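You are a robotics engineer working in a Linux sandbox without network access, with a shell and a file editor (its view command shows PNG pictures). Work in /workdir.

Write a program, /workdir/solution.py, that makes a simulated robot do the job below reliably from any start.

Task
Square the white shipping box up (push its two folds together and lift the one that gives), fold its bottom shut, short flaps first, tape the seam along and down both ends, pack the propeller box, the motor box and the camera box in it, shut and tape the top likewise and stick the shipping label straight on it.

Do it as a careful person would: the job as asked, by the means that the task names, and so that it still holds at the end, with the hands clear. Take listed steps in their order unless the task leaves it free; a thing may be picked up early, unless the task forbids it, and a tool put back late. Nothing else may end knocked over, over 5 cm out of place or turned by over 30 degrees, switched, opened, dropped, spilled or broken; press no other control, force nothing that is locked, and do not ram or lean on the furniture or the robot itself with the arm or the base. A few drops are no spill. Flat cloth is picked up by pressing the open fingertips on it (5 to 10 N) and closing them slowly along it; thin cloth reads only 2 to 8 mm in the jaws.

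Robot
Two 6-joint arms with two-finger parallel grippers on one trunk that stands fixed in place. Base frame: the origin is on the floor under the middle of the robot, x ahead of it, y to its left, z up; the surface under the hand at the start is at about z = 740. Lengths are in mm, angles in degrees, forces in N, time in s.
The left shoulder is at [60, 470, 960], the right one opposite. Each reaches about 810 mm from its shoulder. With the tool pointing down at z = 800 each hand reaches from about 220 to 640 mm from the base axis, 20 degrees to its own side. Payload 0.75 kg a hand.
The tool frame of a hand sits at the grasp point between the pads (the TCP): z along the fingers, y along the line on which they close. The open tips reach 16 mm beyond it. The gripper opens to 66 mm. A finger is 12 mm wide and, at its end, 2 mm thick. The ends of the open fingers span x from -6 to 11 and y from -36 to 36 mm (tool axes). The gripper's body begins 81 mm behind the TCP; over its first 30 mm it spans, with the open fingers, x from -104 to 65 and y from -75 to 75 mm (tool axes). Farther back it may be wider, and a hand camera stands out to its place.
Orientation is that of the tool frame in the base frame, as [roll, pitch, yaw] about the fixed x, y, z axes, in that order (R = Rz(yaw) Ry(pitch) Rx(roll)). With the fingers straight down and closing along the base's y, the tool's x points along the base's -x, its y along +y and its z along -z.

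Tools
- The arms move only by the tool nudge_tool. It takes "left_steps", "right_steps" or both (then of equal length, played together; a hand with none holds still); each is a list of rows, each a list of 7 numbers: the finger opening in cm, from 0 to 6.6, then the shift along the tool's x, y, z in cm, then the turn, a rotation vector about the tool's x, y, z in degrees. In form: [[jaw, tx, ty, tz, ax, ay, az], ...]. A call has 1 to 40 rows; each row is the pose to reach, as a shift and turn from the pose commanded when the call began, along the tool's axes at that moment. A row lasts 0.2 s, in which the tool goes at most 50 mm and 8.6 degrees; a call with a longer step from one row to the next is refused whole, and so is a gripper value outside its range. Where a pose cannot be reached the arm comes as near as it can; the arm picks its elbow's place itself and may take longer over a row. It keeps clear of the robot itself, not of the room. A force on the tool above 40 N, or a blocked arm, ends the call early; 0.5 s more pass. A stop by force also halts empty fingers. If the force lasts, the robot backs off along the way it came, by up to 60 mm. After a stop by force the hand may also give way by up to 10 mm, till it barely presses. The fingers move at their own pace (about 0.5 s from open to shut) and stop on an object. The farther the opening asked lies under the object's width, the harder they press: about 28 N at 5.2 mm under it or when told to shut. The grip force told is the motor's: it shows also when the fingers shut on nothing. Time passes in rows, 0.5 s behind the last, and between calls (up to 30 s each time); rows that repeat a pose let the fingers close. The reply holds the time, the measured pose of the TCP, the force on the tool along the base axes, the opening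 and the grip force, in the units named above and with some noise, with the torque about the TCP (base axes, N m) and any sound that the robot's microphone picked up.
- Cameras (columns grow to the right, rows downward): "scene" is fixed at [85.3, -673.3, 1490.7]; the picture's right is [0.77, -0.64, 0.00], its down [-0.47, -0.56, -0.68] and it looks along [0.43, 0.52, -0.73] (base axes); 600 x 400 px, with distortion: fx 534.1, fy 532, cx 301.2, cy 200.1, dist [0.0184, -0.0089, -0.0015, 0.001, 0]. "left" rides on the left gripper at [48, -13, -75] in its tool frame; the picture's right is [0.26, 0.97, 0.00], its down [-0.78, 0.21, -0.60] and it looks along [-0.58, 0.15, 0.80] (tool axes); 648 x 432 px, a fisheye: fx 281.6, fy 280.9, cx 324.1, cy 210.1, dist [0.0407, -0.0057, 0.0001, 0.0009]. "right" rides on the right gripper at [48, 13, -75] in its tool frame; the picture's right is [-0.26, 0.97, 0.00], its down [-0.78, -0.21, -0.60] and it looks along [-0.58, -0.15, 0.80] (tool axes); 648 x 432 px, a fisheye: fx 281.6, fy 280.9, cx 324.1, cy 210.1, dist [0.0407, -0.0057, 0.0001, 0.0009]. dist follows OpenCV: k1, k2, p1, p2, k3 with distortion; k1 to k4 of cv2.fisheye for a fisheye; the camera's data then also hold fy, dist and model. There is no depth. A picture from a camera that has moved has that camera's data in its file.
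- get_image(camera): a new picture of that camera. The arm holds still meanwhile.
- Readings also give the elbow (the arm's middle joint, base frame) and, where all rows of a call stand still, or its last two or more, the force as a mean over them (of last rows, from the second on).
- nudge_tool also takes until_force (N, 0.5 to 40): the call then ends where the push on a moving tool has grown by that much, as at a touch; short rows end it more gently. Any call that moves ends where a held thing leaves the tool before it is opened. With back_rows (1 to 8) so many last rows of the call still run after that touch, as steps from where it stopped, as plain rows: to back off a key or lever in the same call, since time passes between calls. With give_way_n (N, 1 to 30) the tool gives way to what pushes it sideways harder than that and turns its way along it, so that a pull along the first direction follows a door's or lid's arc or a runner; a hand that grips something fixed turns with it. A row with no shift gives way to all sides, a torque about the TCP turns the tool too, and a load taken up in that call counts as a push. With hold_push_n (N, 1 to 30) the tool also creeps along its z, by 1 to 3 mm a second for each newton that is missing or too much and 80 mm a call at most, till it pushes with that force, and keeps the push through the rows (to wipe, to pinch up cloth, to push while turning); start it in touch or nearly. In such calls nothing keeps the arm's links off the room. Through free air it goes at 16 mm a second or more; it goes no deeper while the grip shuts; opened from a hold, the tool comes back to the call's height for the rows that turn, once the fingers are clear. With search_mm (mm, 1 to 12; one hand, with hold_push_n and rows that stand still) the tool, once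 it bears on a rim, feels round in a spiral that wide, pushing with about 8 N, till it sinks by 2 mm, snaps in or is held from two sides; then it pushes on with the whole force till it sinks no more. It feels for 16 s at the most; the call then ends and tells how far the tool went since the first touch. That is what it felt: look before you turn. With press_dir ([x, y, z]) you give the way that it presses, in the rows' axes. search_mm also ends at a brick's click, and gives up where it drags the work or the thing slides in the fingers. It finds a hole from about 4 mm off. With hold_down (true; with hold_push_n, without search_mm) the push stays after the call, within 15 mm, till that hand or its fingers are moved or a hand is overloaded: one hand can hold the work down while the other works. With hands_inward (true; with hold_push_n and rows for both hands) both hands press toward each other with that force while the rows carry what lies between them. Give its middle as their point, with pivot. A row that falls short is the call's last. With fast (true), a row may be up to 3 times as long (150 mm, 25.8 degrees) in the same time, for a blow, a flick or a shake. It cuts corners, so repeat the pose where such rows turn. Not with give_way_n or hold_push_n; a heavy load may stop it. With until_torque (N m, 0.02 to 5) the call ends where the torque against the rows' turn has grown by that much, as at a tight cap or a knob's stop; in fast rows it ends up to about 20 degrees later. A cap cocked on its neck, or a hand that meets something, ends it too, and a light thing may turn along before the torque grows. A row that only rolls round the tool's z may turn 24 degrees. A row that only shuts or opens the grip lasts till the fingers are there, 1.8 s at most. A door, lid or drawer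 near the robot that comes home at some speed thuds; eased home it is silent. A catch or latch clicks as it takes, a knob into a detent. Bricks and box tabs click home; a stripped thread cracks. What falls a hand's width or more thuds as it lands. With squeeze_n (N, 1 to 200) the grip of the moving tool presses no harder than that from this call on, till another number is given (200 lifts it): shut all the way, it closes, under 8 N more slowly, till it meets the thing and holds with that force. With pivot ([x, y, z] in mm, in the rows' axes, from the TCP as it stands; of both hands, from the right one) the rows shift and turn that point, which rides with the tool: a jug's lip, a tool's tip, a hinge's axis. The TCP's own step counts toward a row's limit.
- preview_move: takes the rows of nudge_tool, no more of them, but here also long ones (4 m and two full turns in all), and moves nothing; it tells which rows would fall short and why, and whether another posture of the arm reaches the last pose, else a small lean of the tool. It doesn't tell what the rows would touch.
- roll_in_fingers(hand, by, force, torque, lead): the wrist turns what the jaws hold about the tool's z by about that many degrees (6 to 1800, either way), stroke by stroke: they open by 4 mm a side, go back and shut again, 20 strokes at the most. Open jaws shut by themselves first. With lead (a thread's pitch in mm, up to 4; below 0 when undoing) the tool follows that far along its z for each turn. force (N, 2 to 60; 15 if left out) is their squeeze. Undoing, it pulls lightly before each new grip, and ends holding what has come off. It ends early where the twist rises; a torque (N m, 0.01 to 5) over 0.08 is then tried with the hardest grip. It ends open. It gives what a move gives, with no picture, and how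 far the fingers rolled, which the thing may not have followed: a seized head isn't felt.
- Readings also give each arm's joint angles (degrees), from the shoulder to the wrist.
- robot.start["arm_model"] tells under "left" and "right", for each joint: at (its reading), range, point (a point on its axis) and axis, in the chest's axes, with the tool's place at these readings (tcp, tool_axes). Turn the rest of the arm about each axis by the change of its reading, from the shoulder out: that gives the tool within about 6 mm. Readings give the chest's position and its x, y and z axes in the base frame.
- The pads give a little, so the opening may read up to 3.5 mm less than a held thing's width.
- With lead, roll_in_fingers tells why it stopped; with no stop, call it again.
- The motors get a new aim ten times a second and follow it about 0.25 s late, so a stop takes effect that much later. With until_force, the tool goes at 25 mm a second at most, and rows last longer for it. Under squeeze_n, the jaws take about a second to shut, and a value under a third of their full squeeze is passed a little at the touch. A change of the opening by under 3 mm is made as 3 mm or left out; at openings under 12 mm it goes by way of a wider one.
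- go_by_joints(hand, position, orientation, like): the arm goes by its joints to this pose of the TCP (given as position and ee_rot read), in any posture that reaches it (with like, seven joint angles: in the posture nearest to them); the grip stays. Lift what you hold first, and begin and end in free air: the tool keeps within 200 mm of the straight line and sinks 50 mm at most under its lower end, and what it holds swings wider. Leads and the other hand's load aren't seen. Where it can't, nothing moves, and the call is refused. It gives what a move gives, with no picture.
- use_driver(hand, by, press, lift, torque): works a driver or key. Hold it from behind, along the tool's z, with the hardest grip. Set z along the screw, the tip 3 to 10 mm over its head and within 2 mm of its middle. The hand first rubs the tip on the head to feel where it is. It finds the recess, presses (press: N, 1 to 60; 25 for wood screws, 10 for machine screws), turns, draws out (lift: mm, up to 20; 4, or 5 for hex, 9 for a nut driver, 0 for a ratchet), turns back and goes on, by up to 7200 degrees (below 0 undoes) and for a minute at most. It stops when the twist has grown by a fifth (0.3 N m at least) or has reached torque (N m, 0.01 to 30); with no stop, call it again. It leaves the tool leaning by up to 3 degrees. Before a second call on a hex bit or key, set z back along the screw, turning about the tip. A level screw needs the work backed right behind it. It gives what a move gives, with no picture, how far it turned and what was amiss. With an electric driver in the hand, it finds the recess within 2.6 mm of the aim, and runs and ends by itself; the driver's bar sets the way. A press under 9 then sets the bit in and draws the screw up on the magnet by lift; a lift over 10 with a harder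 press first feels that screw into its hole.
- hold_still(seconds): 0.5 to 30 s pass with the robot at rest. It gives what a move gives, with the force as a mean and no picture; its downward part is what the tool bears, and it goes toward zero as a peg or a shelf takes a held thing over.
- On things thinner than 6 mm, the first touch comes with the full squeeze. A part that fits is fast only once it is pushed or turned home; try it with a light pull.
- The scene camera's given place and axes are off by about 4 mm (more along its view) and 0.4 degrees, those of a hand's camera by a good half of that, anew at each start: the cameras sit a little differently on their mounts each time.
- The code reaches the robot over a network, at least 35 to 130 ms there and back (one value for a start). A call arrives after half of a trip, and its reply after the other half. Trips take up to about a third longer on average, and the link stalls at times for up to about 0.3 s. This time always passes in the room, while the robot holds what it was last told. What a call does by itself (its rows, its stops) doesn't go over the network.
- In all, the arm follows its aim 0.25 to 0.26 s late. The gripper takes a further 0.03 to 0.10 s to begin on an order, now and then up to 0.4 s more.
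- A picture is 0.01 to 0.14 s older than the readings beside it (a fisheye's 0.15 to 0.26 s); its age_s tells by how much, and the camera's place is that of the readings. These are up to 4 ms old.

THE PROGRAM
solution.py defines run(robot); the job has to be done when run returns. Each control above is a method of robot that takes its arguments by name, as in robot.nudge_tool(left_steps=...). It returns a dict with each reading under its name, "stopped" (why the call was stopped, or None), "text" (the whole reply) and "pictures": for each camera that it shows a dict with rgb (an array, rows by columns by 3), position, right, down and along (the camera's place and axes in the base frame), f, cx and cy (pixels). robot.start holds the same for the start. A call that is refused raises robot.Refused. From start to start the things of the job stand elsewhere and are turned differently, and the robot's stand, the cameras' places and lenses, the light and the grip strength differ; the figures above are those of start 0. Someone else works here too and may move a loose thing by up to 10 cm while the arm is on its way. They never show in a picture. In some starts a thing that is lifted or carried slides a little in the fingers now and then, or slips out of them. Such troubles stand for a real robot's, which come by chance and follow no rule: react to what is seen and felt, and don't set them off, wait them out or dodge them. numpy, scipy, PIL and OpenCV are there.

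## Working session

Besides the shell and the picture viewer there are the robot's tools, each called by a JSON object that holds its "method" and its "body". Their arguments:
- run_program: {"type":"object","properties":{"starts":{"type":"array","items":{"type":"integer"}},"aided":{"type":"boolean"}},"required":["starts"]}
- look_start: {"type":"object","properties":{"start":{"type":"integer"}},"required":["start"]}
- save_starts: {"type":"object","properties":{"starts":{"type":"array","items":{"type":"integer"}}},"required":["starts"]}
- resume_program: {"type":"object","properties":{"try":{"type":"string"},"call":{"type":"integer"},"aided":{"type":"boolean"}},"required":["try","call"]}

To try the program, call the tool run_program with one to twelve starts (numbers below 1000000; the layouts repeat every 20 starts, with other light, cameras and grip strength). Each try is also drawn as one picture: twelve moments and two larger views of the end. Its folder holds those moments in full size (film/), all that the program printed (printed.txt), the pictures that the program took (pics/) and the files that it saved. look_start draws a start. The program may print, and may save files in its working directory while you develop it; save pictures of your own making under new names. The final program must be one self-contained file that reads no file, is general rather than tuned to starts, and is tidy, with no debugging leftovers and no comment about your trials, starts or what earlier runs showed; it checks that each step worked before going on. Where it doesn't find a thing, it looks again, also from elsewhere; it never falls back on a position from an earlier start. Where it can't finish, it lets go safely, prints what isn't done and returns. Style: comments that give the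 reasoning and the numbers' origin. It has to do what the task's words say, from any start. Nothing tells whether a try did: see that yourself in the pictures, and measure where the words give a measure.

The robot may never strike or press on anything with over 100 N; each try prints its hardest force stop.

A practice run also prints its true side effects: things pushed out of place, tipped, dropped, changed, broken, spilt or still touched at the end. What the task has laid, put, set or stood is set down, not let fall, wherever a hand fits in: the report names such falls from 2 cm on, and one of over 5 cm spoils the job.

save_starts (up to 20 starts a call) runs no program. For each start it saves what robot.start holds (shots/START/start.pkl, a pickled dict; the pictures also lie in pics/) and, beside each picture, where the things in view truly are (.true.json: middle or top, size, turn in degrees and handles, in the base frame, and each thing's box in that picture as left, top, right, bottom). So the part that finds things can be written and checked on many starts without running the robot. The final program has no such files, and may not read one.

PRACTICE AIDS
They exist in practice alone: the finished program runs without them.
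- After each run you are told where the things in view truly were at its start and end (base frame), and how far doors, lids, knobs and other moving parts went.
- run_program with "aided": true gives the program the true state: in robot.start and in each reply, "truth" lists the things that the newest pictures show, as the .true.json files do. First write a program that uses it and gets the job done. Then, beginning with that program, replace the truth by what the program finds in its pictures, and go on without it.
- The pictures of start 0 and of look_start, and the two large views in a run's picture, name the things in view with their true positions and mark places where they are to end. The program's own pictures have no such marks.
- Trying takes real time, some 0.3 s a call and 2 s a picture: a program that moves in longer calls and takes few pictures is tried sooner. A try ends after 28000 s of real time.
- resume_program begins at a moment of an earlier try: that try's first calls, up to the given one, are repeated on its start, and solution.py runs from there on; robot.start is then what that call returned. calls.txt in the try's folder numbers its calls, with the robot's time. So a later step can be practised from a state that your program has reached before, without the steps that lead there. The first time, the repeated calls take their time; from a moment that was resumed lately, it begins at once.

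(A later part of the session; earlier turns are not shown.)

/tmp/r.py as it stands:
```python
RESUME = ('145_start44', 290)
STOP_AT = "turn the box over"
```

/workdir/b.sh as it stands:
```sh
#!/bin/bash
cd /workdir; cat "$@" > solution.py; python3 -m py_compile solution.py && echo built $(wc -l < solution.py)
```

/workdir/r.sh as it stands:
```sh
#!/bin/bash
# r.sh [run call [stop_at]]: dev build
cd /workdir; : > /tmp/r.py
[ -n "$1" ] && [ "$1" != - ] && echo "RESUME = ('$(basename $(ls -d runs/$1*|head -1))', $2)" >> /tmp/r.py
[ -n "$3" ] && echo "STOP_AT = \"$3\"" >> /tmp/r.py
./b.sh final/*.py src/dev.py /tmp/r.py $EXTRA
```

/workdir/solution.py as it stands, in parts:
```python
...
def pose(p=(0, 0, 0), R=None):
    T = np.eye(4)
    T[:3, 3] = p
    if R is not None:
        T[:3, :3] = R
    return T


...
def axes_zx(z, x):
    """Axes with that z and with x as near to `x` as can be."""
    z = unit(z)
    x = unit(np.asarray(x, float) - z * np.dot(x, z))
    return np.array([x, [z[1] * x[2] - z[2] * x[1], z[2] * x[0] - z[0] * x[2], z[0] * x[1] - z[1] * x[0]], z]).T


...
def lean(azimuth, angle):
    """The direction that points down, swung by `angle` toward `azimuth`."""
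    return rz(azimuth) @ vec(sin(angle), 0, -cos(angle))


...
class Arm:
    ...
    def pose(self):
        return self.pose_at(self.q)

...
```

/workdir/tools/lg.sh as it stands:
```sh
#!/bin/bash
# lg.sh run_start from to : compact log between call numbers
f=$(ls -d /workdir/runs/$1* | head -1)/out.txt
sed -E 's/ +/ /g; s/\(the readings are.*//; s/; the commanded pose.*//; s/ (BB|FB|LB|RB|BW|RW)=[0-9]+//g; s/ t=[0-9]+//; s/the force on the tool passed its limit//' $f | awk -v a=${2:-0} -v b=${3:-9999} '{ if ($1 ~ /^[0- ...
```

```bash
cd /workdir; cat runs/155_start44/out.txt | cut -c1-220 | head -42
```

```text
STEP 290 tape the bottom t=0 cpu=0
  290 pick tape g room 39 ()
  304 tape shippi room 22 (66, 0)
    box true in rim frame [-80.4   1.5 -50. ] -31.0
    w 320 goal [-150.  -32.] at [  -1.3 -150.   -34. ] gap 21.8 22N [] true [  -1.5 -154.1  -38.4] slid [-1.   0.5] rot [1.6 1.9]
    w 326 goal [-132.  -32.] at [  -0.2 -131.9  -33.2] gap 21.8 22N [] true [  -0.2 -136.2  -38. ] slid [-0.9  0.3] rot [1.6 2. ]
    w 328 goal [-121.  -32.] at [   1.  -121.2  -33.3] gap 22.2 22N ['327:rip'] true [   0.8 -131.6  -44. ] slid [-0.6  0.3] rot [1.5 4.6]
    w 330 goal [-116.  -32.] at [   1.1 -114.6  -33.9] gap 23.0 22N [] true [   0.8 -131.2  -50.1] slid [-0.4  0.6] rot [1.5 7.2]
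    w 332 goal [-108.   10.] at [   2.5 -104.6   13.3] gap 24.4 22N ['331:rip, rip'] true [  -9.4 -132.6  -11.6] slid [0.2 0.1] rot [-2.1 11.5]
    w 334 goal [-112.   16.] at [   1.  -102.3   12.3] gap 24.1 22N [] true [ -12.3 -132.7   -4.3] slid [0.4 0.1] rot [-2.3 10.6]
    w 336 goal [-104.   15.] at [  -2.1 -103.5    6. ] gap 23.4 22N [] true [ -13.3 -131.8    0.5] slid [1.2 0.1] rot [-1.7  8.8]
    w 338 goal [-100.   12.] at [  -5.8 -102.8   -5.3] gap 23.4 22N [] true [ -16.7 -131.1   -5.5] slid [1.1 0.1] rot [-1.6  8.7]
    w 340 goal [-62.  12.] at [ -2.4 -68.6   7.3] gap 26.0 22N [] true [ -25.6 -118.5   14.1] slid [2.  0.1] rot [-5.5 15.1]
    w 345 goal [85. 11.] at [-1.7 89.2  5.9] gap 23.4 22N ['344:snap'] true [-21.6  60.6  10.9] slid [3.5 0.5] rot [-4.1  8.7]
    w 347 goal [104.   8.] at [ -3.9 108.1  -0.6] gap 22.9 22N [] true [-18.7  88.8  13. ] slid [3.7 0.8] rot [-2.6  6.9]
    w 349 goal [108.   8.] at [ -3.8 108.3  -0.5] gap 22.9 22N [] true [-18.2  88.6  13.4] slid [4.  0.6] rot [-2.5  7.1]
    w 351 goal [112.   8.] at [ -3.1 111.1   0.5] gap 22.7 22N [] true [-18.1  92.6  13.1] slid [3.9 0.8] rot [-2.6  6.6]
    w 353 goal [116.   8.] at [ -3.1 115.3   0.4] gap 22.7 22N [] true [-18.3  97.   12.9] slid [3.9 0.8] rot [-2.7  6.5]
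    w 355 goal [120.   8.] at [ -3.  119.4   0.6] gap 22.7 22N [] true [-18.3 101.3  12.9] slid [3.8 0.9] rot [-2.7  6.4]
    w 357 goal [124.   8.] at [ -2.2 124.    1.3] gap 22.7 22N [] true [-17.5 106.4  13.5] slid [3.6 1.1] rot [-2.6  6.3]
    w 359 goal [128.   8.] at [ -2.6 126.9   2. ] gap 22.7 22N [] true [-16.8 108.8  14.2] slid [3.9 1. ] rot [-2.3  6.4]
    w 361 goal [132.   8.] at [ -2.6 131.2   2.5] gap 22.7 22N [] true [-16.2 113.8  14.4] slid [3.7 1.2] rot [-2.1  6.2]
    w 363 goal [136.   8.] at [ -2.  134.2   3. ] gap 22.7 22N [] true [-15.6 117.2  14.7] slid [3.5 1.3] rot [-2.1  6. ]
    w 365 goal [140.   8.] at [ -2.  143.5   3.2] gap 22.6 22N [] true [-12.9 126.7  14.1] slid [3.6 1.4] rot [-1.3  5.8]
    w 367 goal [132.  -2.] at [  1.4 137.9  -7.1] gap 21.8 22N [] true [-14.4 132.7  -7.8] slid [3.6 1.5] rot [-2.9  0.6]
    w 369 goal [121.  -2.] at [ -0.1 118.6  -6.1] gap 24.1 22N [] true [-19.6 127.1 -25.6] slid [5.5 0.1] rot [-5.8 -6.5]
    w 371 goal [114.  -2.] at [  0.3 112.2  -6.1] gap 25.2 22N [] true [-19.6 124.9 -31. ] slid [ 6.  -0.3] rot [-6.9 -8.4]
    w 373 goal [106. -48.] at [ -0.1 105.3 -56.5] gap 26.3 22N [] true [-20.6 123.6 -86.2] slid [ 6.  -0.1] rot [ -8.3 -10.4]
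    w 375 goal [132. -48.] at [  0.1 132.6 -51.5] gap 26.3 22N [] true [-23.3 150.2 -81.6] slid [ 6.2 -0.5] rot [ -9.2 -10.4]
    w 377 goal [132.  -2.] at [ -1.2 133.   -5.3] gap 26.3 22N [] true [-24.6 150.7 -35.2] slid [ 6.  -0.2] rot [ -9.1 -10.3]
    w 379 goal [121.  -2.] at [  0.6 109.2  -4.1] gap 26.3 22N [] true [-22.9 127.1 -34.3] slid [ 6.  -0.2] rot [ -9.1 -10.4]
    w 381 goal [104.  -2.] at [  1.1 102.   -6.8] gap 26.8 22N [] true [-20.1 122.8 -38.5] slid [5.7 0.2] rot [ -8.9 -11.1]
    w 383 goal [ 96. -48.] at [ -0.4  95.9 -51.3] gap 26.9 22N [] true [-20.  114.8 -82.6] slid [5.8 0.2] rot [ -8.4 -10.8]
    w 385 goal [132. -48.] at [ -0.3 133.2 -51. ] gap 24.7 22N [] true [-26.6 140.9 -72.8] slid [7.7 0.2] rot [-8.5 -6.5]
    w 387 goal [132.  -2.] at [  0.3 133.8  -5.4] gap 24.6 22N [] true [-27.  141.3 -27.2] slid [7.8 0.2] rot [-8.8 -6.4]
    w 389 goal [121.  -2.] at [ -1.  109.7  -3.6] gap 24.6 22N [] true [-27.9 117.6 -25.3] slid [7.7 0.3] rot [-8.6 -6.4]
    w 391 goal [105.  -2.] at [-1.  98.5 -6.1] gap 26.2 22N [] true [-29.5 114.5 -35.3] slid [ 7.9 -0.1] rot [-10.7  -9.4]
PRINT While trying to tape the bottom: the box gives way to the tape gun.
END 391 t=643 cpu=3
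```

```bash
cd /workdir; cp final/6acts.py /tmp/6acts_m35.py; cp final_bak18/6acts.py final/6acts.py; cat > /tmp/y.py <<'EOF'
PIC_Y = 200
GUN_GRASP = pose([-42, -17, 1], axes_zx(lean(0, 46), X))
EOF
EXTRA="src/watch_tape.py /tmp/y.py" ./r.sh 145_start44 290 "turn the box over"; sed -i 's/^MAX_H *= *7/MAX_H = 1/' solution.py; cat src/scan_gun2.py | head -40
```

```text
built 2589


def scan(s):
    gun = s.gun; home = gun.frame(); s.travel(left=REST['left'])
    def tr():
        s.shoot('right'); g = s.robot.truth['blue tape gun']; return np.array(g['centre'], float), g.get('tilt')
    HEAD = vec(149, 0, -28)
    for x, z, slant, sign, top in SCAN:
        grasp = pose([x, -17, z], axes_zx(lean(0, slant), sign * X))
        def above(height): return dict(right=shifted(gun.frame() @ grasp, height * Z))
        s.jaws(right=39); s.arrive(gun, **above(75))
        for height in (45, 0):
            s.move(**above(height), step=10); s.settle('right')
        G = gun.frame(); rel = (inv(G) @ s.pose('right'))[:3, 3]; c0 = tr()[0]
        def tipped(a, up=0): return shifted(G @ pose(HEAD, ry(a)) @ pose(-HEAD) @ grasp, up * Z)
        s.grip(right=0); gap0, f0 = s.arms['right'].opening, s.reply['right_grip_force']
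        gun.taken_by(s.arms['right'], inv(grasp)); out = []
        def note(name):
            c, tilt = tr(); T = s.gun.frame(); out.append('%s:%s/%.0f' % (name, tilt, np.degrees(np.arccos(min(1, T[2, 2])))))
        try:
            s.move(right=[tipped(a) for a in np.linspace(0, top, 8)], step=12, turn=4); note('piv')
            s.move(right=tipped(top, 40), step=10, wait=5); note('up')
            for a in range(top - 10, -1, -10):
                s.move(right=tipped(a, 40), step=12, turn=3, wait=5); note(a)
            s.move(right=tipped(0, 8), step=10)
        except Hindered as e: out.append('LOST'); s.move(right=shifted(G @ grasp, 40 * Z))
        s.arms['right'].held = gun.holder = None
        if 'LOST' not in out: s.move(right=G @ grasp, step=3)
        s.grip(right=39); s.move(right=shifted(G @ grasp, 75 * Z), step=15)
        log((x, z, slant, sign), 'rel', rel, 'off', G[:3, 3] - c0, 'gap', gap0, 'F', f0, *out)
        shot = s.shoot('right'); gun.where.expect([*G[:2, 3], heading(G[:, 0])]); fit([shot], [gun], reaches=WIDE)
        if gun.met < 0.5: s.look(gun)
    raise SystemExit
Dev.tape_seam = scan
SCAN = [(-44, 4, 35, 1, 50), (-44, 8, 35, 1, 40), (-44, 0, 35, 1, 40), (-44, 12, 35, 1, 40), (-40, 4, 35, 1, 40), (-40, 4, 20, 1, 40),(-44, -4, 35, 1, 40)]
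```

{"method": "resume_program", "body": {"try": "145_start44", "call": 290, "aided": true}}

```text
start 44: the program ran to its end; ended at 682 s after 112 calls; force stops 0; side effects: none; picture: runs/156_start44/film.png
truly, at the start (base frame, mm): white shipping box middle [436.0, -221.0, 742.0], turned -79.0 degrees; propeller box middle [444.0, -9.0, 755.0], turned -91.0 degrees; white shipping box inside top [392.0, -229.0, 818.0], turned -79.0 degrees; motor box middle [323.0, -36.0, 760.0], turned -28.0 degrees; camera box middle [382.0, 144.0, 757.0], turned -2.0 degrees; shipping label middle [527.0, 34.0, 815.0], turned -80.0 degrees; white shipping box back bottom flap middle [376.0, -384.0, 751.0], turned to 0.0 degrees (shut 90.0, open 0.0); white shipping box back wall middle [464.0, -368.0, 751.0], turned to 178.0 degrees (shut 90.0, open 0.0); white shipping box right bottom flap middle [387.0, -418.0, 744.0], turned to -0.0 degrees (shut 90.0, open 0.0); label feeder middle [553.0, 38.0, 777.0], turned -80.0 degrees; white shipping box front bottom flap middle [349.0, -237.0, 742.0], turned to 0.0 degrees (shut 90.0, open 0.0); white shipping box right wall middle [470.0, -403.0, 744.0], turned to 2.0 degrees (shut 90.0, open 0.0); white shipping box left bottom flap middle [346.0, -202.0, 748.0], turned to 0.0 degrees (shut 90.0, open 0.0); white shipping box left wall middle [430.0, -186.0, 748.0], turned to 2.0 degrees (shut 90.0, open 0.0); white shipping box back top flap middle [551.0, -352.0, 751.0], turned to 0.0 degrees (shut 90.0, open 0.0); white shipping box right top flap middle [554.0, -387.0, 744.0], turned to -0.0 degrees (shut 90.0, open 0.0)
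truly, at the end (base frame, mm): white shipping box middle [331.0, -130.0, 866.0], turned -30.0 degrees; propeller box middle [341.0, 281.0, 755.0], turned 0.0 degrees; white shipping box inside top [370.0, -64.0, 911.0], turned -30.0 degrees; motor box middle [472.0, 280.0, 760.0], turned 0.0 degrees; camera box middle [382.0, 144.0, 757.0], turned -2.0 degrees; shipping label middle [527.0, 34.0, 815.0], turned -80.0 degrees; white shipping box right bottom flap middle [437.0, -101.0, 913.0], turned to 90.1 degrees (shut 90.0, open 0.0); white shipping box right wall middle [469.0, -122.0, 866.0], turned to 87.4 degrees (shut 90.0, open 0.0); white shipping box front bottom flap middle [351.0, -97.0, 917.0], turned to 90.3 degrees (shut 90.0, open 0.0); white shipping box back bottom flap middle [395.0, -34.0, 917.0], turned to 90.3 degrees (shut 90.0, open 0.0); white shipping box left bottom flap middle [309.0, -29.0, 912.0], turned to 91.6 degrees (shut 90.0, open 0.0); white shipping box left wall middle [277.0, -9.0, 866.0], turned to 87.4 degrees (shut 90.0, open 0.0); white shipping box right top flap middle [469.0, -122.0, 782.0], turned to -0.0 degrees (shut 90.0, open 0.0); white shipping box back wall middle [415.0, -1.0, 866.0], turned to 92.6 degrees (shut 90.0, open 0.0); white shipping box front top flap middle [332.0, -129.0, 778.0], turned to 1.3 degrees (shut 90.0, open 0.0); leaflet middle [844.0, -249.0, 873.0], turned -87.0 degrees
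truly, parts that move: white shipping box back bottom flap turns from 90 (shut) to 0 (open) degrees: 0 at the start, 0 to 90.3 on the way, 90.3 at the end; white shipping box back wall turns from 90 (shut) to 0 (open) degrees: 178 at the start, 92.6 to 178 on the way, 92.6 at the end; white shipping box right bottom flap turns from 90 (shut) to 0 (open) degrees: -0 at the start, -0 to 90.3 on the way, 90.1 at the end; white shipping box front bottom flap turns from 90 (shut) to 0 (open) degrees: 0 at the start, 0 to 90.4 on the way, 90.3 at the end; white shipping box right wall turns from 90 (shut) to 0 (open) degrees: 2 at the start, 2 to 87.4 on the way, 87.4 at the end; white shipping box left bottom flap turns from 90 (shut) to 0 (open) degrees: 0 at the start, 0 to 91.7 on the way, 91.6 at the end; white shipping box left wall turns from 90 (shut) to 0 (open) degrees: 2 at the start, 2 to 87.4 on the way, 87.4 at the end; white shipping box back top flap turns from 90 (shut) to 0 (open) degrees: 0 at the start, -2.8 to 1 on the way, 0.1 at the end
```

```bash
cd /workdir; cat runs/156_start44/out.txt | cut -c1-220 | head -52
```

```text
STEP 290 tape the bottom t=0 cpu=0
  290 pick tape g room 27 ()
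  307 tape shippi room 22 (66, 0)
    box true in rim frame [-84.9   1.2 -50. ] -30.0
    w 323 goal [-150.  -42.] at [  -1.6 -150.   -43. ] gap 21.8 22N [] true [  -2.1 -155.4  -45.3] slid [-0.1 -1.2] rot [1.6 1.8]
    w 326 goal [-132.  -42.] at [  -0.1 -131.6  -43.7] gap 21.8 22N [] true [  -0.4 -137.2  -46.1] slid [-0.1 -1.2] rot [1.7 1.9]
    w 328 goal [-121.  -42.] at [   0.6 -118.2  -43.9] gap 22.0 22N [] true [   1.9 -131.6  -49.3] slid [ 0.4 -1.5] rot [1.9 4.5]
    w 330 goal [-113.  -42.] at [   2.1 -109.2  -43.5] gap 22.9 22N [] true [   4.7 -130.8  -51.5] slid [ 0.7 -1.5] rot [2.1 7.1]
    w 332 goal [-113.    0.] at [   3.6 -108.4    3.5] gap 22.9 22N ['331:rip, rip'] true [   6.5 -130.9   -2.5] slid [ 0.7 -1.4] rot [2.2 7.2]
    w 334 goal [-120.   16.] at [   4.5 -106.5   16.8] gap 21.8 22N [] true [   5.5 -116.4   14.1] slid [ 1.8 -1.6] rot [1.8 3.1]
    w 336 goal [-110.   16.] at [   2.5 -104.6   16.4] gap 21.8 22N [] true [   3.2 -112.9   14.6] slid [ 2.  -1.6] rot [1.7 2.5]
    w 338 goal [-105.   12.] at [   3.2 -102.2   15.8] gap 21.8 22N ['337:rip'] true [   3.5 -111.2   14.3] slid [ 2.1 -1.7] rot [1.5 2.7]
    w 340 goal [-62.  12.] at [  3.3 -59.   15.9] gap 21.8 22N ['339:rip'] true [  3.5 -68.3  15. ] slid [ 2.2 -1.7] rot [1.5 2.8]
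    w 345 goal [85. 11.] at [ 2.7 88.7 16.4] gap 21.8 22N ['344:rip, rip, rip, rip'] true [ 2.1 78.5 16.7] slid [ 2.  -1.6] rot [1.3 3.2]
    w 347 goal [104.   8.] at [ -1.2 106.3   7.7] gap 22.2 22N ['346:rip'] true [ 1.1 93.4 18.4] slid [ 1.7 -1.6] rot [2.1 5.2]
    w 349 goal [108.   8.] at [ -1.3 107.3   7.8] gap 22.2 22N [] true [ 0.6 94.5 18.4] slid [ 1.6 -1.6] rot [2.1 5.2]
    w 351 goal [112.   8.] at [  0.3 110.5   7.5] gap 22.2 22N [] true [ 2.3 96.9 18.6] slid [ 1.9 -1.8] rot [2.  5.5]
    w 353 goal [116.   8.] at [  0.  114.1   7.8] gap 22.2 22N [] true [  1.8 100.8  18.8] slid [ 1.8 -1.6] rot [2.  5.4]
    w 355 goal [120.   8.] at [ -0.7 118.3   7.8] gap 22.2 22N [] true [  1.4 104.8  18.9] slid [ 1.8 -1.6] rot [2.1 5.5]
    w 357 goal [124.   8.] at [ -3.  130.   -3.3] gap 21.8 22N [] true [ -3.4 122.9  -0.2] slid [ 2.2 -1.9] rot [1.4 2.2]
    w 359 goal [132.  -2.] at [  0.9 133.2  -3.4] gap 21.8 22N [] true [ -0.2 127.8   0.2] slid [ 1.9 -1.8] rot [1.2 1.8]
    w 361 goal [121.  -2.] at [  1.3 120.2  -5.9] gap 22.6 22N ['360:rip'] true [ -0.5 121.5 -13. ] slid [ 2.9 -1.9] rot [ 1.  -2.1]
    w 363 goal [115.  -2.] at [  1.6 115.7  -5.5] gap 23.4 22N [] true [ -0.4 120.3 -17.5] slid [ 3.5 -1.9] rot [ 0.6 -4. ]
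    w 365 goal [115. -48.] at [ -0.4 115.8 -55. ] gap 23.4 22N ['364:rip'] true [ -3.4 121.2 -67.6] slid [ 3.2 -1.7] rot [ 0.4 -4.2]
    w 367 goal [132. -48.] at [  0.4 132.2 -49.3] gap 23.4 22N [] true [ -3.1 137.  -61.6] slid [ 3.2 -1.7] rot [ 0.3 -4. ]
    w 369 goal [130. -20.] at [  1.2 130.7 -22.1] gap 23.3 22N [] true [ -2.4 135.5 -34.3] slid [ 3.2 -1.6] rot [ 0.3 -4. ]
    w 371 goal [134.  30.] at [  1.3 136.   30.2] gap 23.3 22N [] true [ -1.5 143.2  20.8] slid [ 3.8 -2.1] rot [ 0.3 -3.5]
    w 373 goal [134. 110.] at [  1.2 135.  108.1] gap 22.7 22N ['372:snap'] true [ -0.8 140.7 102.5] slid [ 3.7 -1.6] rot [ 1.  -2.2]
  374 put tape g room 23 ()
   392 look on flaps [372.  -62.8  59.8  87.3] fl [90. 90. 91. 89.] met 0.72 | off [-0.5  2.7 -0.5] yaw -30.0 tilt 90 BB=90 BW=93 FB=90 LB=92 LW=87 RB=90 RW=87
    tape ############... ##########..... ##################################### facing 0.67 -0.47
STEP 402 turn the box over t=682 cpu=5
END 402 t=682 cpu=5
```

```bash
cd /workdir; cat > /tmp/y.py <<'EOF'
PIC_Y = -50
GUN_GRASP = pose([-42, -17, -2.5], axes_zx(lean(0, 47), X))
EOF
EXTRA="src/watch_tape.py /tmp/y.py" ./r.sh 145_start44 290 "turn the box over"; sed -i 's/^MAX_H *= *7/MAX_H = 1/' solution.py
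```

```text
built 2589
```

{"method": "resume_program", "body": {"try": "145_start44", "call": 290, "aided": true}}

```text
start 44: the program ran to its end; ended at 682 s after 98 calls; force stops 0; side effects: none; picture: runs/157_start44/film.png
truly, at the start (base frame, mm): white shipping box middle [436.0, -221.0, 742.0], turned -79.0 degrees; propeller box middle [444.0, -9.0, 755.0], turned -91.0 degrees; white shipping box inside top [392.0, -229.0, 818.0], turned -79.0 degrees; motor box middle [323.0, -36.0, 760.0], turned -28.0 degrees; camera box middle [382.0, 144.0, 757.0], turned -2.0 degrees; shipping label middle [527.0, 34.0, 815.0], turned -80.0 degrees; white shipping box back bottom flap middle [376.0, -384.0, 751.0], turned to 0.0 degrees (shut 90.0, open 0.0); white shipping box back wall middle [464.0, -368.0, 751.0], turned to 178.0 degrees (shut 90.0, open 0.0); white shipping box right bottom flap middle [387.0, -418.0, 744.0], turned to -0.0 degrees (shut 90.0, open 0.0); label feeder middle [553.0, 38.0, 777.0], turned -80.0 degrees; white shipping box front bottom flap middle [349.0, -237.0, 742.0], turned to 0.0 degrees (shut 90.0, open 0.0); white shipping box right wall middle [470.0, -403.0, 744.0], turned to 2.0 degrees (shut 90.0, open 0.0); white shipping box left bottom flap middle [346.0, -202.0, 748.0], turned to 0.0 degrees (shut 90.0, open 0.0); white shipping box left wall middle [430.0, -186.0, 748.0], turned to 2.0 degrees (shut 90.0, open 0.0); white shipping box back top flap middle [551.0, -352.0, 751.0], turned to 0.0 degrees (shut 90.0, open 0.0); white shipping box right top flap middle [554.0, -387.0, 744.0], turned to -0.0 degrees (shut 90.0, open 0.0)
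truly, at the end (base frame, mm): white shipping box middle [332.0, -132.0, 866.0], turned -31.0 degrees; propeller box middle [341.0, 281.0, 755.0], turned 0.0 degrees; white shipping box inside top [371.0, -66.0, 911.0], turned -31.0 degrees; motor box middle [472.0, 280.0, 760.0], turned 0.0 degrees; camera box middle [382.0, 144.0, 757.0], turned -2.0 degrees; shipping label middle [527.0, 34.0, 815.0], turned -80.0 degrees; white shipping box right bottom flap middle [438.0, -104.0, 913.0], turned to 90.1 degrees (shut 90.0, open 0.0); white shipping box left bottom flap middle [310.0, -31.0, 912.0], turned to 91.6 degrees (shut 90.0, open 0.0); white shipping box left wall middle [278.0, -10.0, 866.0], turned to 87.4 degrees (shut 90.0, open 0.0); white shipping box right wall middle [470.0, -124.0, 866.0], turned to 87.4 degrees (shut 90.0, open 0.0); white shipping box front bottom flap middle [351.0, -99.0, 917.0], turned to 90.3 degrees (shut 90.0, open 0.0); white shipping box back bottom flap middle [396.0, -36.0, 917.0], turned to 90.2 degrees (shut 90.0, open 0.0); white shipping box left top flap middle [278.0, -10.0, 782.0], turned to 0.0 degrees (shut 90.0, open 0.0); white shipping box right top flap middle [470.0, -124.0, 782.0], turned to -0.0 degrees (shut 90.0, open 0.0)
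truly, parts that move: white shipping box back bottom flap turns from 90 (shut) to 0 (open) degrees: 0 at the start, 0 to 90.3 on the way, 90.2 at the end; white shipping box back wall turns from 90 (shut) to 0 (open) degrees: 178 at the start, 92.6 to 178 on the way, 92.6 at the end; white shipping box right bottom flap turns from 90 (shut) to 0 (open) degrees: -0 at the start, -0 to 90.4 on the way, 90.1 at the end; white shipping box front bottom flap turns from 90 (shut) to 0 (open) degrees: 0 at the start, 0 to 90.4 on the way, 90.3 at the end; white shipping box right wall turns from 90 (shut) to 0 (open) degrees: 2 at the start, 2 to 87.4 on the way, 87.4 at the end; white shipping box left bottom flap turns from 90 (shut) to 0 (open) degrees: 0 at the start, 0 to 91.7 on the way, 91.6 at the end; white shipping box left wall turns from 90 (shut) to 0 (open) degrees: 2 at the start, 2 to 87.4 on the way, 87.4 at the end; white shipping box back top flap turns from 90 (shut) to 0 (open) degrees: 0 at the start, -5.1 to 1 on the way, -1.6 at the end
```

```bash
cd /workdir; cat runs/157_start44/out.txt | cut -c1-200 | grep -v "goal \[1[0-3][0-9]\.   8" | head -42;  cat > /tmp/y.py <<'EOF'
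PIC_Y = -50
GUN_GRASP = pose([-42, -17, 3.5], axes_zx(lean(0, 47), X))
EOF
EXTRA="src/watch_tape.py /tmp/y.py" ./r.sh 145_start44 290 "turn the box over"; sed -i 's/^MAX_H *= *7/MAX_H = 1/' solution.py
```

```text
STEP 290 tape the bottom t=0 cpu=0
  290 pick tape g room 21 ()
  310 tape shippi room 22 (66, 0)
    box true in rim frame [-81.3   1.  -50. ] -31.0
    w 324 goal [-150.  -42.] at [  -1.1 -149.8  -43.6] gap 21.8 22N [] true [  -1.1 -155.2  -46.3] slid [-0.2  0.8] rot [2.1 1.8]
    w 327 goal [-132.  -42.] at [   0.3 -132.2  -43.6] gap 21.8 22N [] true [   0.7 -138.1  -46.9] slid [0.1 0.5] rot [2.1 2. ]
    w 329 goal [-121.  -42.] at [   0.8 -119.1  -44. ] gap 22.0 22N [] true [   1.7 -131.   -49.1] slid [0.1 0.6] rot [2.1 3.9]
    w 331 goal [-114.  -42.] at [   0.5 -111.3  -43.4] gap 22.7 22N [] true [   4.2 -131.2  -51.5] slid [0.7 0.3] rot [2.7 6.5]
    w 333 goal [-114.    0.] at [   1.8 -109.5    3.3] gap 22.9 22N ['332:rip, rip'] true [   7.1 -130.7   -3. ] slid [0.6 0.5] rot [3.2 6.7]
    w 335 goal [-120.   16.] at [   3.3 -107.4   17.6] gap 21.8 22N [] true [   9.2 -119.4   14.3] slid [2.  0.1] rot [3.5 3.6]
    w 337 goal [-110.   16.] at [   1.8 -104.9   17. ] gap 21.8 23N [] true [   6.8 -112.2   14.8] slid [1.9 0.4] rot [3.4 2. ]
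    w 339 goal [-105.   12.] at [   2.5 -103.9   16.7] gap 21.8 22N ['338:rip'] true [   7.  -112.3   14.8] slid [2.1 0.2] rot [3.2 2.4]
    w 341 goal [-62.  12.] at [  1.2 -61.1  16.5] gap 21.8 22N ['340:rip'] true [  5.  -71.4  15.4] slid [2.2 0.1] rot [2.9 3.1]
    w 345 goal [85. 11.] at [ 1.6 87.  16.8] gap 21.8 22N ['345:rip, rip, rip, rip'] 
    w 353 goal [132.  -2.] at [ -1.8 132.2  -3.8] gap 21.8 22N [] 
    w 354 goal [121.  -2.] at [  0.7 119.   -3.9] gap 22.9 22N ['354:rip'] 
    w 355 goal [114.  -2.] at [  0.9 115.   -5.2] gap 23.6 22N [] 
    w 356 goal [114. -48.] at [ -0.6 115.1 -55.5] gap 23.6 22N ['356:rip'] 
    w 357 goal [132. -48.] at [ -1.  132.6 -49.8] gap 23.5 22N [] 
    w 358 goal [130. -20.] at [ -0.2 130.1 -22. ] gap 23.5 22N [] 
    w 359 goal [134.  30.] at [ -0.1 134.3  28.5] gap 23.5 22N [] 
    w 360 goal [134. 110.] at [ -2.1 135.3 107.6] gap 22.7 22N ['360:snap'] 
  361 put tape g room 14 ()
   362 hold tape gun  [ 251.8   14.9 1164.3] -23.2 met 0.82 | off [ 4.8 -2.1 -0.7] yaw -22.0 tilt 92 moved [-3.3  0.  -5.5] [0.  3.6 0. ]
   365 hold tape gun  [ 450.2 -696.3  922.1] 11.2 met 0.82 | off [ 3.2  2.7 -0.9] yaw 11.0 tilt 62 moved [-4.8  0.  -2.7] [0.  0.4 0. ]
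   378 look on flaps [372.8 -64.3  59.5  87.3] fl [90. 90. 90. 90.] met 0.75 | off [-1.1  3.4 -0.5] yaw -31.0 tilt 90 BB=90 BW=93 FB=90 LB=92 LW=87 RB=90 RW=87
    tape ############... ###########.... ##################################### facing 0.67 -0.47
STEP 388 turn the box over t=682 cpu=4
END 388 t=682 cpu=4
built 2589
```

{"method": "resume_program", "body": {"try": "145_start44", "call": 290, "aided": true}}

```text
start 44: the program ran to its end; ended at 678 s after 94 calls; force stops 0; side effects: none; picture: runs/158_start44/film.png
truly, at the start (base frame, mm): white shipping box middle [436.0, -221.0, 742.0], turned -79.0 degrees; propeller box middle [444.0, -9.0, 755.0], turned -91.0 degrees; white shipping box inside top [392.0, -229.0, 818.0], turned -79.0 degrees; motor box middle [323.0, -36.0, 760.0], turned -28.0 degrees; camera box middle [382.0, 144.0, 757.0], turned -2.0 degrees; shipping label middle [527.0, 34.0, 815.0], turned -80.0 degrees; white shipping box back bottom flap middle [376.0, -384.0, 751.0], turned to 0.0 degrees (shut 90.0, open 0.0); white shipping box back wall middle [464.0, -368.0, 751.0], turned to 178.0 degrees (shut 90.0, open 0.0); white shipping box right bottom flap middle [387.0, -418.0, 744.0], turned to -0.0 degrees (shut 90.0, open 0.0); label feeder middle [553.0, 38.0, 777.0], turned -80.0 degrees; white shipping box front bottom flap middle [349.0, -237.0, 742.0], turned to 0.0 degrees (shut 90.0, open 0.0); white shipping box right wall middle [470.0, -403.0, 744.0], turned to 2.0 degrees (shut 90.0, open 0.0); white shipping box left bottom flap middle [346.0, -202.0, 748.0], turned to 0.0 degrees (shut 90.0, open 0.0); white shipping box left wall middle [430.0, -186.0, 748.0], turned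 to 2.0 degrees (shut 90.0, open 0.0); white shipping box back top flap middle [551.0, -352.0, 751.0], turned to 0.0 degrees (shut 90.0, open 0.0); white shipping box right top flap middle [554.0, -387.0, 744.0], turned to -0.0 degrees (shut 90.0, open 0.0)
truly, at the end (base frame, mm): white shipping box middle [331.0, -131.0, 866.0], turned -31.0 degrees; propeller box middle [341.0, 281.0, 755.0], turned 0.0 degrees; white shipping box inside top [370.0, -65.0, 911.0], turned -31.0 degrees; motor box middle [472.0, 280.0, 760.0], turned 0.0 degrees; camera box middle [382.0, 144.0, 757.0], turned -2.0 degrees; shipping label middle [527.0, 34.0, 815.0], turned -80.0 degrees; white shipping box right bottom flap middle [437.0, -103.0, 913.0], turned to 90.1 degrees (shut 90.0, open 0.0); white shipping box left bottom flap middle [309.0, -31.0, 912.0], turned to 91.6 degrees (shut 90.0, open 0.0); white shipping box left wall middle [277.0, -10.0, 866.0], turned to 87.4 degrees (shut 90.0, open 0.0); white shipping box right wall middle [469.0, -124.0, 866.0], turned to 87.4 degrees (shut 90.0, open 0.0); white shipping box front bottom flap middle [350.0, -99.0, 917.0], turned to 90.3 degrees (shut 90.0, open 0.0); white shipping box back bottom flap middle [395.0, -36.0, 917.0], turned to 90.1 degrees (shut 90.0, open 0.0); white shipping box right top flap middle [469.0, -124.0, 782.0], turned to -0.0 degrees (shut 90.0, open 0.0); white shipping box left top flap middle [277.0, -10.0, 782.0], turned to 0.0 degrees (shut 90.0, open 0.0)
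truly, parts that move: white shipping box back bottom flap turns from 90 (shut) to 0 (open) degrees: 0 at the start, 0 to 90.3 on the way, 90.1 at the end; white shipping box back wall turns from 90 (shut) to 0 (open) degrees: 178 at the start, 92.6 to 178 on the way, 92.6 at the end; white shipping box right bottom flap turns from 90 (shut) to 0 (open) degrees: -0 at the start, -0 to 90.3 on the way, 90.1 at the end; white shipping box front bottom flap turns from 90 (shut) to 0 (open) degrees: 0 at the start, 0 to 90.4 on the way, 90.3 at the end; white shipping box right wall turns from 90 (shut) to 0 (open) degrees: 2 at the start, 2 to 87.4 on the way, 87.4 at the end; white shipping box left bottom flap turns from 90 (shut) to 0 (open) degrees: 0 at the start, 0 to 91.7 on the way, 91.6 at the end; white shipping box left wall turns from 90 (shut) to 0 (open) degrees: 2 at the start, 2 to 87.4 on the way, 87.4 at the end; white shipping box back top flap turns from 90 (shut) to 0 (open) degrees: 0 at the start, -3.9 to 1 on the way, -1.6 at the end
```

```bash
cd /workdir; cat runs/158_start44/out.txt | cut -c1-200 | grep -v "goal \[1[0-3][0-9]\.   8" | head -42
```

```text
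STEP 290 tape the bottom t=0 cpu=0
  290 pick tape g room 27 ()
  304 tape shippi room 22 (66, 0)
    box true in rim frame [-82.7   1.4 -50. ] -31.0
    w 319 goal [-150.  -42.] at [  -2.3 -150.7  -43.7] gap 21.8 22N [] true [  -2.4 -156.9  -46.3] slid [-1.2 -0.4] rot [1.1 2.1]
    w 322 goal [-132.  -42.] at [   0.9 -132.3  -43.1] gap 21.8 22N [] true [   0.7 -138.6  -45.9] slid [-1.1 -0.4] rot [1.1 2.1]
    w 324 goal [-121.  -42.] at [   0.5 -118.2  -43.6] gap 22.2 22N [] true [   1.3 -131.4  -48.7] slid [-1.  -0.3] rot [1.3 4.4]
    w 326 goal [-113.  -42.] at [   1.5 -109.9  -43.1] gap 22.9 21N ['325:rip'] true [   3.7 -130.6  -50.6] slid [-0.5 -0.6] rot [1.5 6.8]
    w 328 goal [-113.    0.] at [   2.2 -108.7    2.9] gap 23.0 22N ['327:rip, rip'] true [   5.4 -131.    -3.1] slid [-0.5 -0.6] rot [1.7 7.1]
    w 330 goal [-120.   16.] at [   4.6 -107.    16.9] gap 21.8 22N [] true [   6.7 -117.7   14.2] slid [ 0.6 -0.8] rot [1.5 3.2]
    w 332 goal [-110.   16.] at [   1.8 -105.    16.2] gap 21.8 22N [] true [   3.2 -112.7   14.5] slid [ 0.8 -0.8] rot [1.4 2.2]
    w 334 goal [-105.   12.] at [   3.  -103.5   15.8] gap 21.8 22N ['333:rip'] true [   4.4 -111.1   14.5] slid [ 0.8 -0.9] rot [1.4 2.1]
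    w 336 goal [-62.  12.] at [  3.6 -58.7  15.9] gap 21.8 22N ['335:rip'] true [  4.5 -66.5  15.2] slid [ 0.5 -0.6] rot [1.3 2.2]
    w 340 goal [85. 11.] at [ 2.5 87.4 15.7] gap 21.8 22N ['340:rip, rip, rip, rip'] 
    w 347 goal [132.  -2.] at [  0.5 134.1  -4.4] gap 21.8 22N [] 
    w 348 goal [121.  -2.] at [ -0.4 119.6  -5.7] gap 22.8 22N ['348:rip'] 
    w 349 goal [115.  -2.] at [  1.  116.9  -5. ] gap 23.3 22N [] 
    w 350 goal [115. -48.] at [ -1.1 116.2 -55.5] gap 23.5 22N ['350:rip'] 
    w 351 goal [132. -48.] at [ -0.3 133.5 -50. ] gap 23.4 22N [] 
    w 352 goal [130. -20.] at [  1.5 132.3 -21.7] gap 23.4 22N [] 
    w 353 goal [134.  30.] at [  0.3 134.8  28.7] gap 23.4 22N [] 
    w 354 goal [134. 110.] at [ -0.3 135.3 108.6] gap 22.6 22N ['354:snap'] 
  355 put tape g room 23 ()
   374 look on flaps [371.7 -63.7  59.6  87.3] fl [90. 90. 90. 89.] met 0.73 | off [-1.1  2.9 -0.5] yaw -31.0 tilt 90 BB=90 BW=93 FB=90 LB=92 LW=87 RB=90 RW=87
    tape ############... ###########.... ##################################### facing 0.67 -0.47
STEP 384 turn the box over t=678 cpu=4
END 384 t=678 cpu=4
```

```bash
cd /workdir; for f in runs/1[0-5]*/out.txt; do n=$(grep -c " tape shippi room" $f); if [ $n -gt 2 ]; then echo "== $f"; grep -A1 -E " tape shippi room|    tape [.#+]" $f | grep -E "tape shippi|heard|    tape|PRINT" | cut -c1-260; fi; done | head -60; W=170 tools/lg.sh 145_start59 | grep -vE "^ +[0-9]+ (look|hold)|share" | sed -n 1,200p | grep -B3 -A6 -E "PRINT" | head -90
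```

```text
== runs/103_start44/out.txt
  288 tape shippi room 29 (55, 0)
    tape ########....... ............... ##+.................................. facing 0.67 -0.47
  382 tape shippi room 29 (55, 0)
    tape ########....... ............... ##+.................................. facing 0.68 -0.47
  468 tape shippi room 28 (55, 0)
    tape ###########+... ............... ##+........................+######### facing 0.68 -0.47
  560 tape shippi room 29 (55, 0)
    tape ############... ....#######.... ##+........................+######### facing 0.68 -0.47
    tape ############... ...########.... ##+........................++######## facing 0.67 -0.47
== runs/103_start45/out.txt
  261 tape shippi room 21 (55, 0)
    tape ###########.... ############... ##################################### facing 0.66 -0.47
  610 tape shippi room -12 (45, 0)
      tape room -12
  712 tape shippi room -9 (45, 0)
      tape room -9
  809 tape shippi room -7 (45, 0)
      tape room -7
    tape ############### ########..++... ##################################### facing 0.66 -0.47
== runs/104_start44/out.txt
  290 tape shippi room 29 (55, 0)
    tape .........###... ............... ##################################### facing 0.67 -0.47
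  449 tape shippi room 29 (55, 0)
    tape ############... ............... ##################################### facing 0.67 -0.47
  600 tape shippi room 27 (55, 0)
    tape ###########+... ............... ##################################### facing 0.67 -0.47
    tape ###########+... ............... ##################################### facing 0.67 -0.47
    tape ############... ............... ##################################### facing 0.67 -0.47
    tape ############... ............... ##################################### facing 0.67 -0.47
    tape ############... ............... ##################################### facing 0.67 -0.47
    tape ############... ............... ##################################### facing 0.67 -0.47
== runs/105_start44/out.txt
  285 tape shippi room 29 (55, 0)
    tape ############... #######........ ##################################### facing 0.68 -0.47
  419 tape shippi room 29 (55, 0)
    tape ###########+... #######........ ##################################### facing 0.68 -0.47
  533 tape shippi room 26 (55, 0)
    tape ############... ###########.... ##################################### facing 0.68 -0.47
== runs/116_start48/out.txt
  355 tape shippi room 15 (66, 0)
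    heard 373:rip 375:rip, rip 379:rip 383:rip, rip, rip, rip 384:rip 390:rip 392:rip 396:snap
    tape ############... ###########.... ##################################### facing 0.67 -0.48
  728 tape shippi room -31 (66, 25)
      tape room -31
  817 tape shippi room 10 (66, 25)
    heard 838:rip 840:rip, rip 844:rip 848:rip, rip, rip, rip 849:rip 855:rip 857:rip, snap, rip 861:snap
    tape ############### ############### ##################################### facing 0.66 -0.47
== runs/143_start59/out.txt
  388 tape shippi room 22 (66, 0)
    heard 403:rip 405:rip, rip, rip 409:rip 413:rip, rip, rip, rip 414:rip 421:rip 423:rip 427:snap
    tape ............... ##########..... ####################################+ facing 0.66 0.12
  469 tape shippi room 22 (66, 0)
    heard 486:rip 488:rip, rip 489:rip 492:rip 496:rip, rip, rip, rip 497:rip 504:rip 506:rip 510:snap
    tape ............... ##########..... ##################################### facing 0.67 0.12
  549 tape shippi room 22 (66, 0)
    heard 570:rip 572:rip, rip, rip 576:rip 580:rip, rip, rip, rip 581:rip 588:rip 590:rip 594:snap
    tape ............... ###########.... ##################################### facing 0.66 0.13
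  636 tape shippi room 21 (66, 0)
    heard 653:rip 655:rip, rip, rip 659:rip 663:rip, rip, rip, rip 664:rip 670:rip 672:rip 676:snap
STEP 410 tape the bottom cpu=71
 410 pick tape g room 25 ()
 call 426 STOP stopped in row 6 (right hand): the held thing left the tool
PRINT While trying to tape the bottom: the tape gun has left the fingers.
STEP 475 tape the bottom cpu=86
 475 pick tape g room 26 ()
 call 491 STOP stopped in row 10 (right hand): the held thing left the tool
PRINT While trying to tape the bottom: the tape gun has left the fingers.
STEP 541 tape the bottom cpu=102
 541 pick tape g room 22 ()
 552 tape shippi room 27 (66, 0)
 heard 570:rip 571:rip, rip 574:rip 575:rip 579:rip, rip, rip, rip 580:rip 587:rip 589:rip 593:snap
 594 put tape g room 21 ()
 tape +###########... ###########.... ##################################### facing 0.66 -0.39
--
 816 pick camera room 11 ()
 826 put camera room 20 ()
 call 828 STOP stopped in row 1 (left hand): the held thing left the tool
PRINT While trying to pack the motor box: the camera box has left the fingers.
STEP 842 pack the motor box cpu=143
 842 pick camera room 12 ()
 852 put camera room 27 ()
 862 pick motor room 19 ()
 874 stow shippi room 37 ()
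STEP 892 pack the camera box cpu=145
--
STEP 1115 put the tape gun back cpu=173
 1115 pick tape g room 64 ()
 1132 put tape g room 85 ()
PRINT The box is packed, taped and labelled.
END 1148 cpu=174
```

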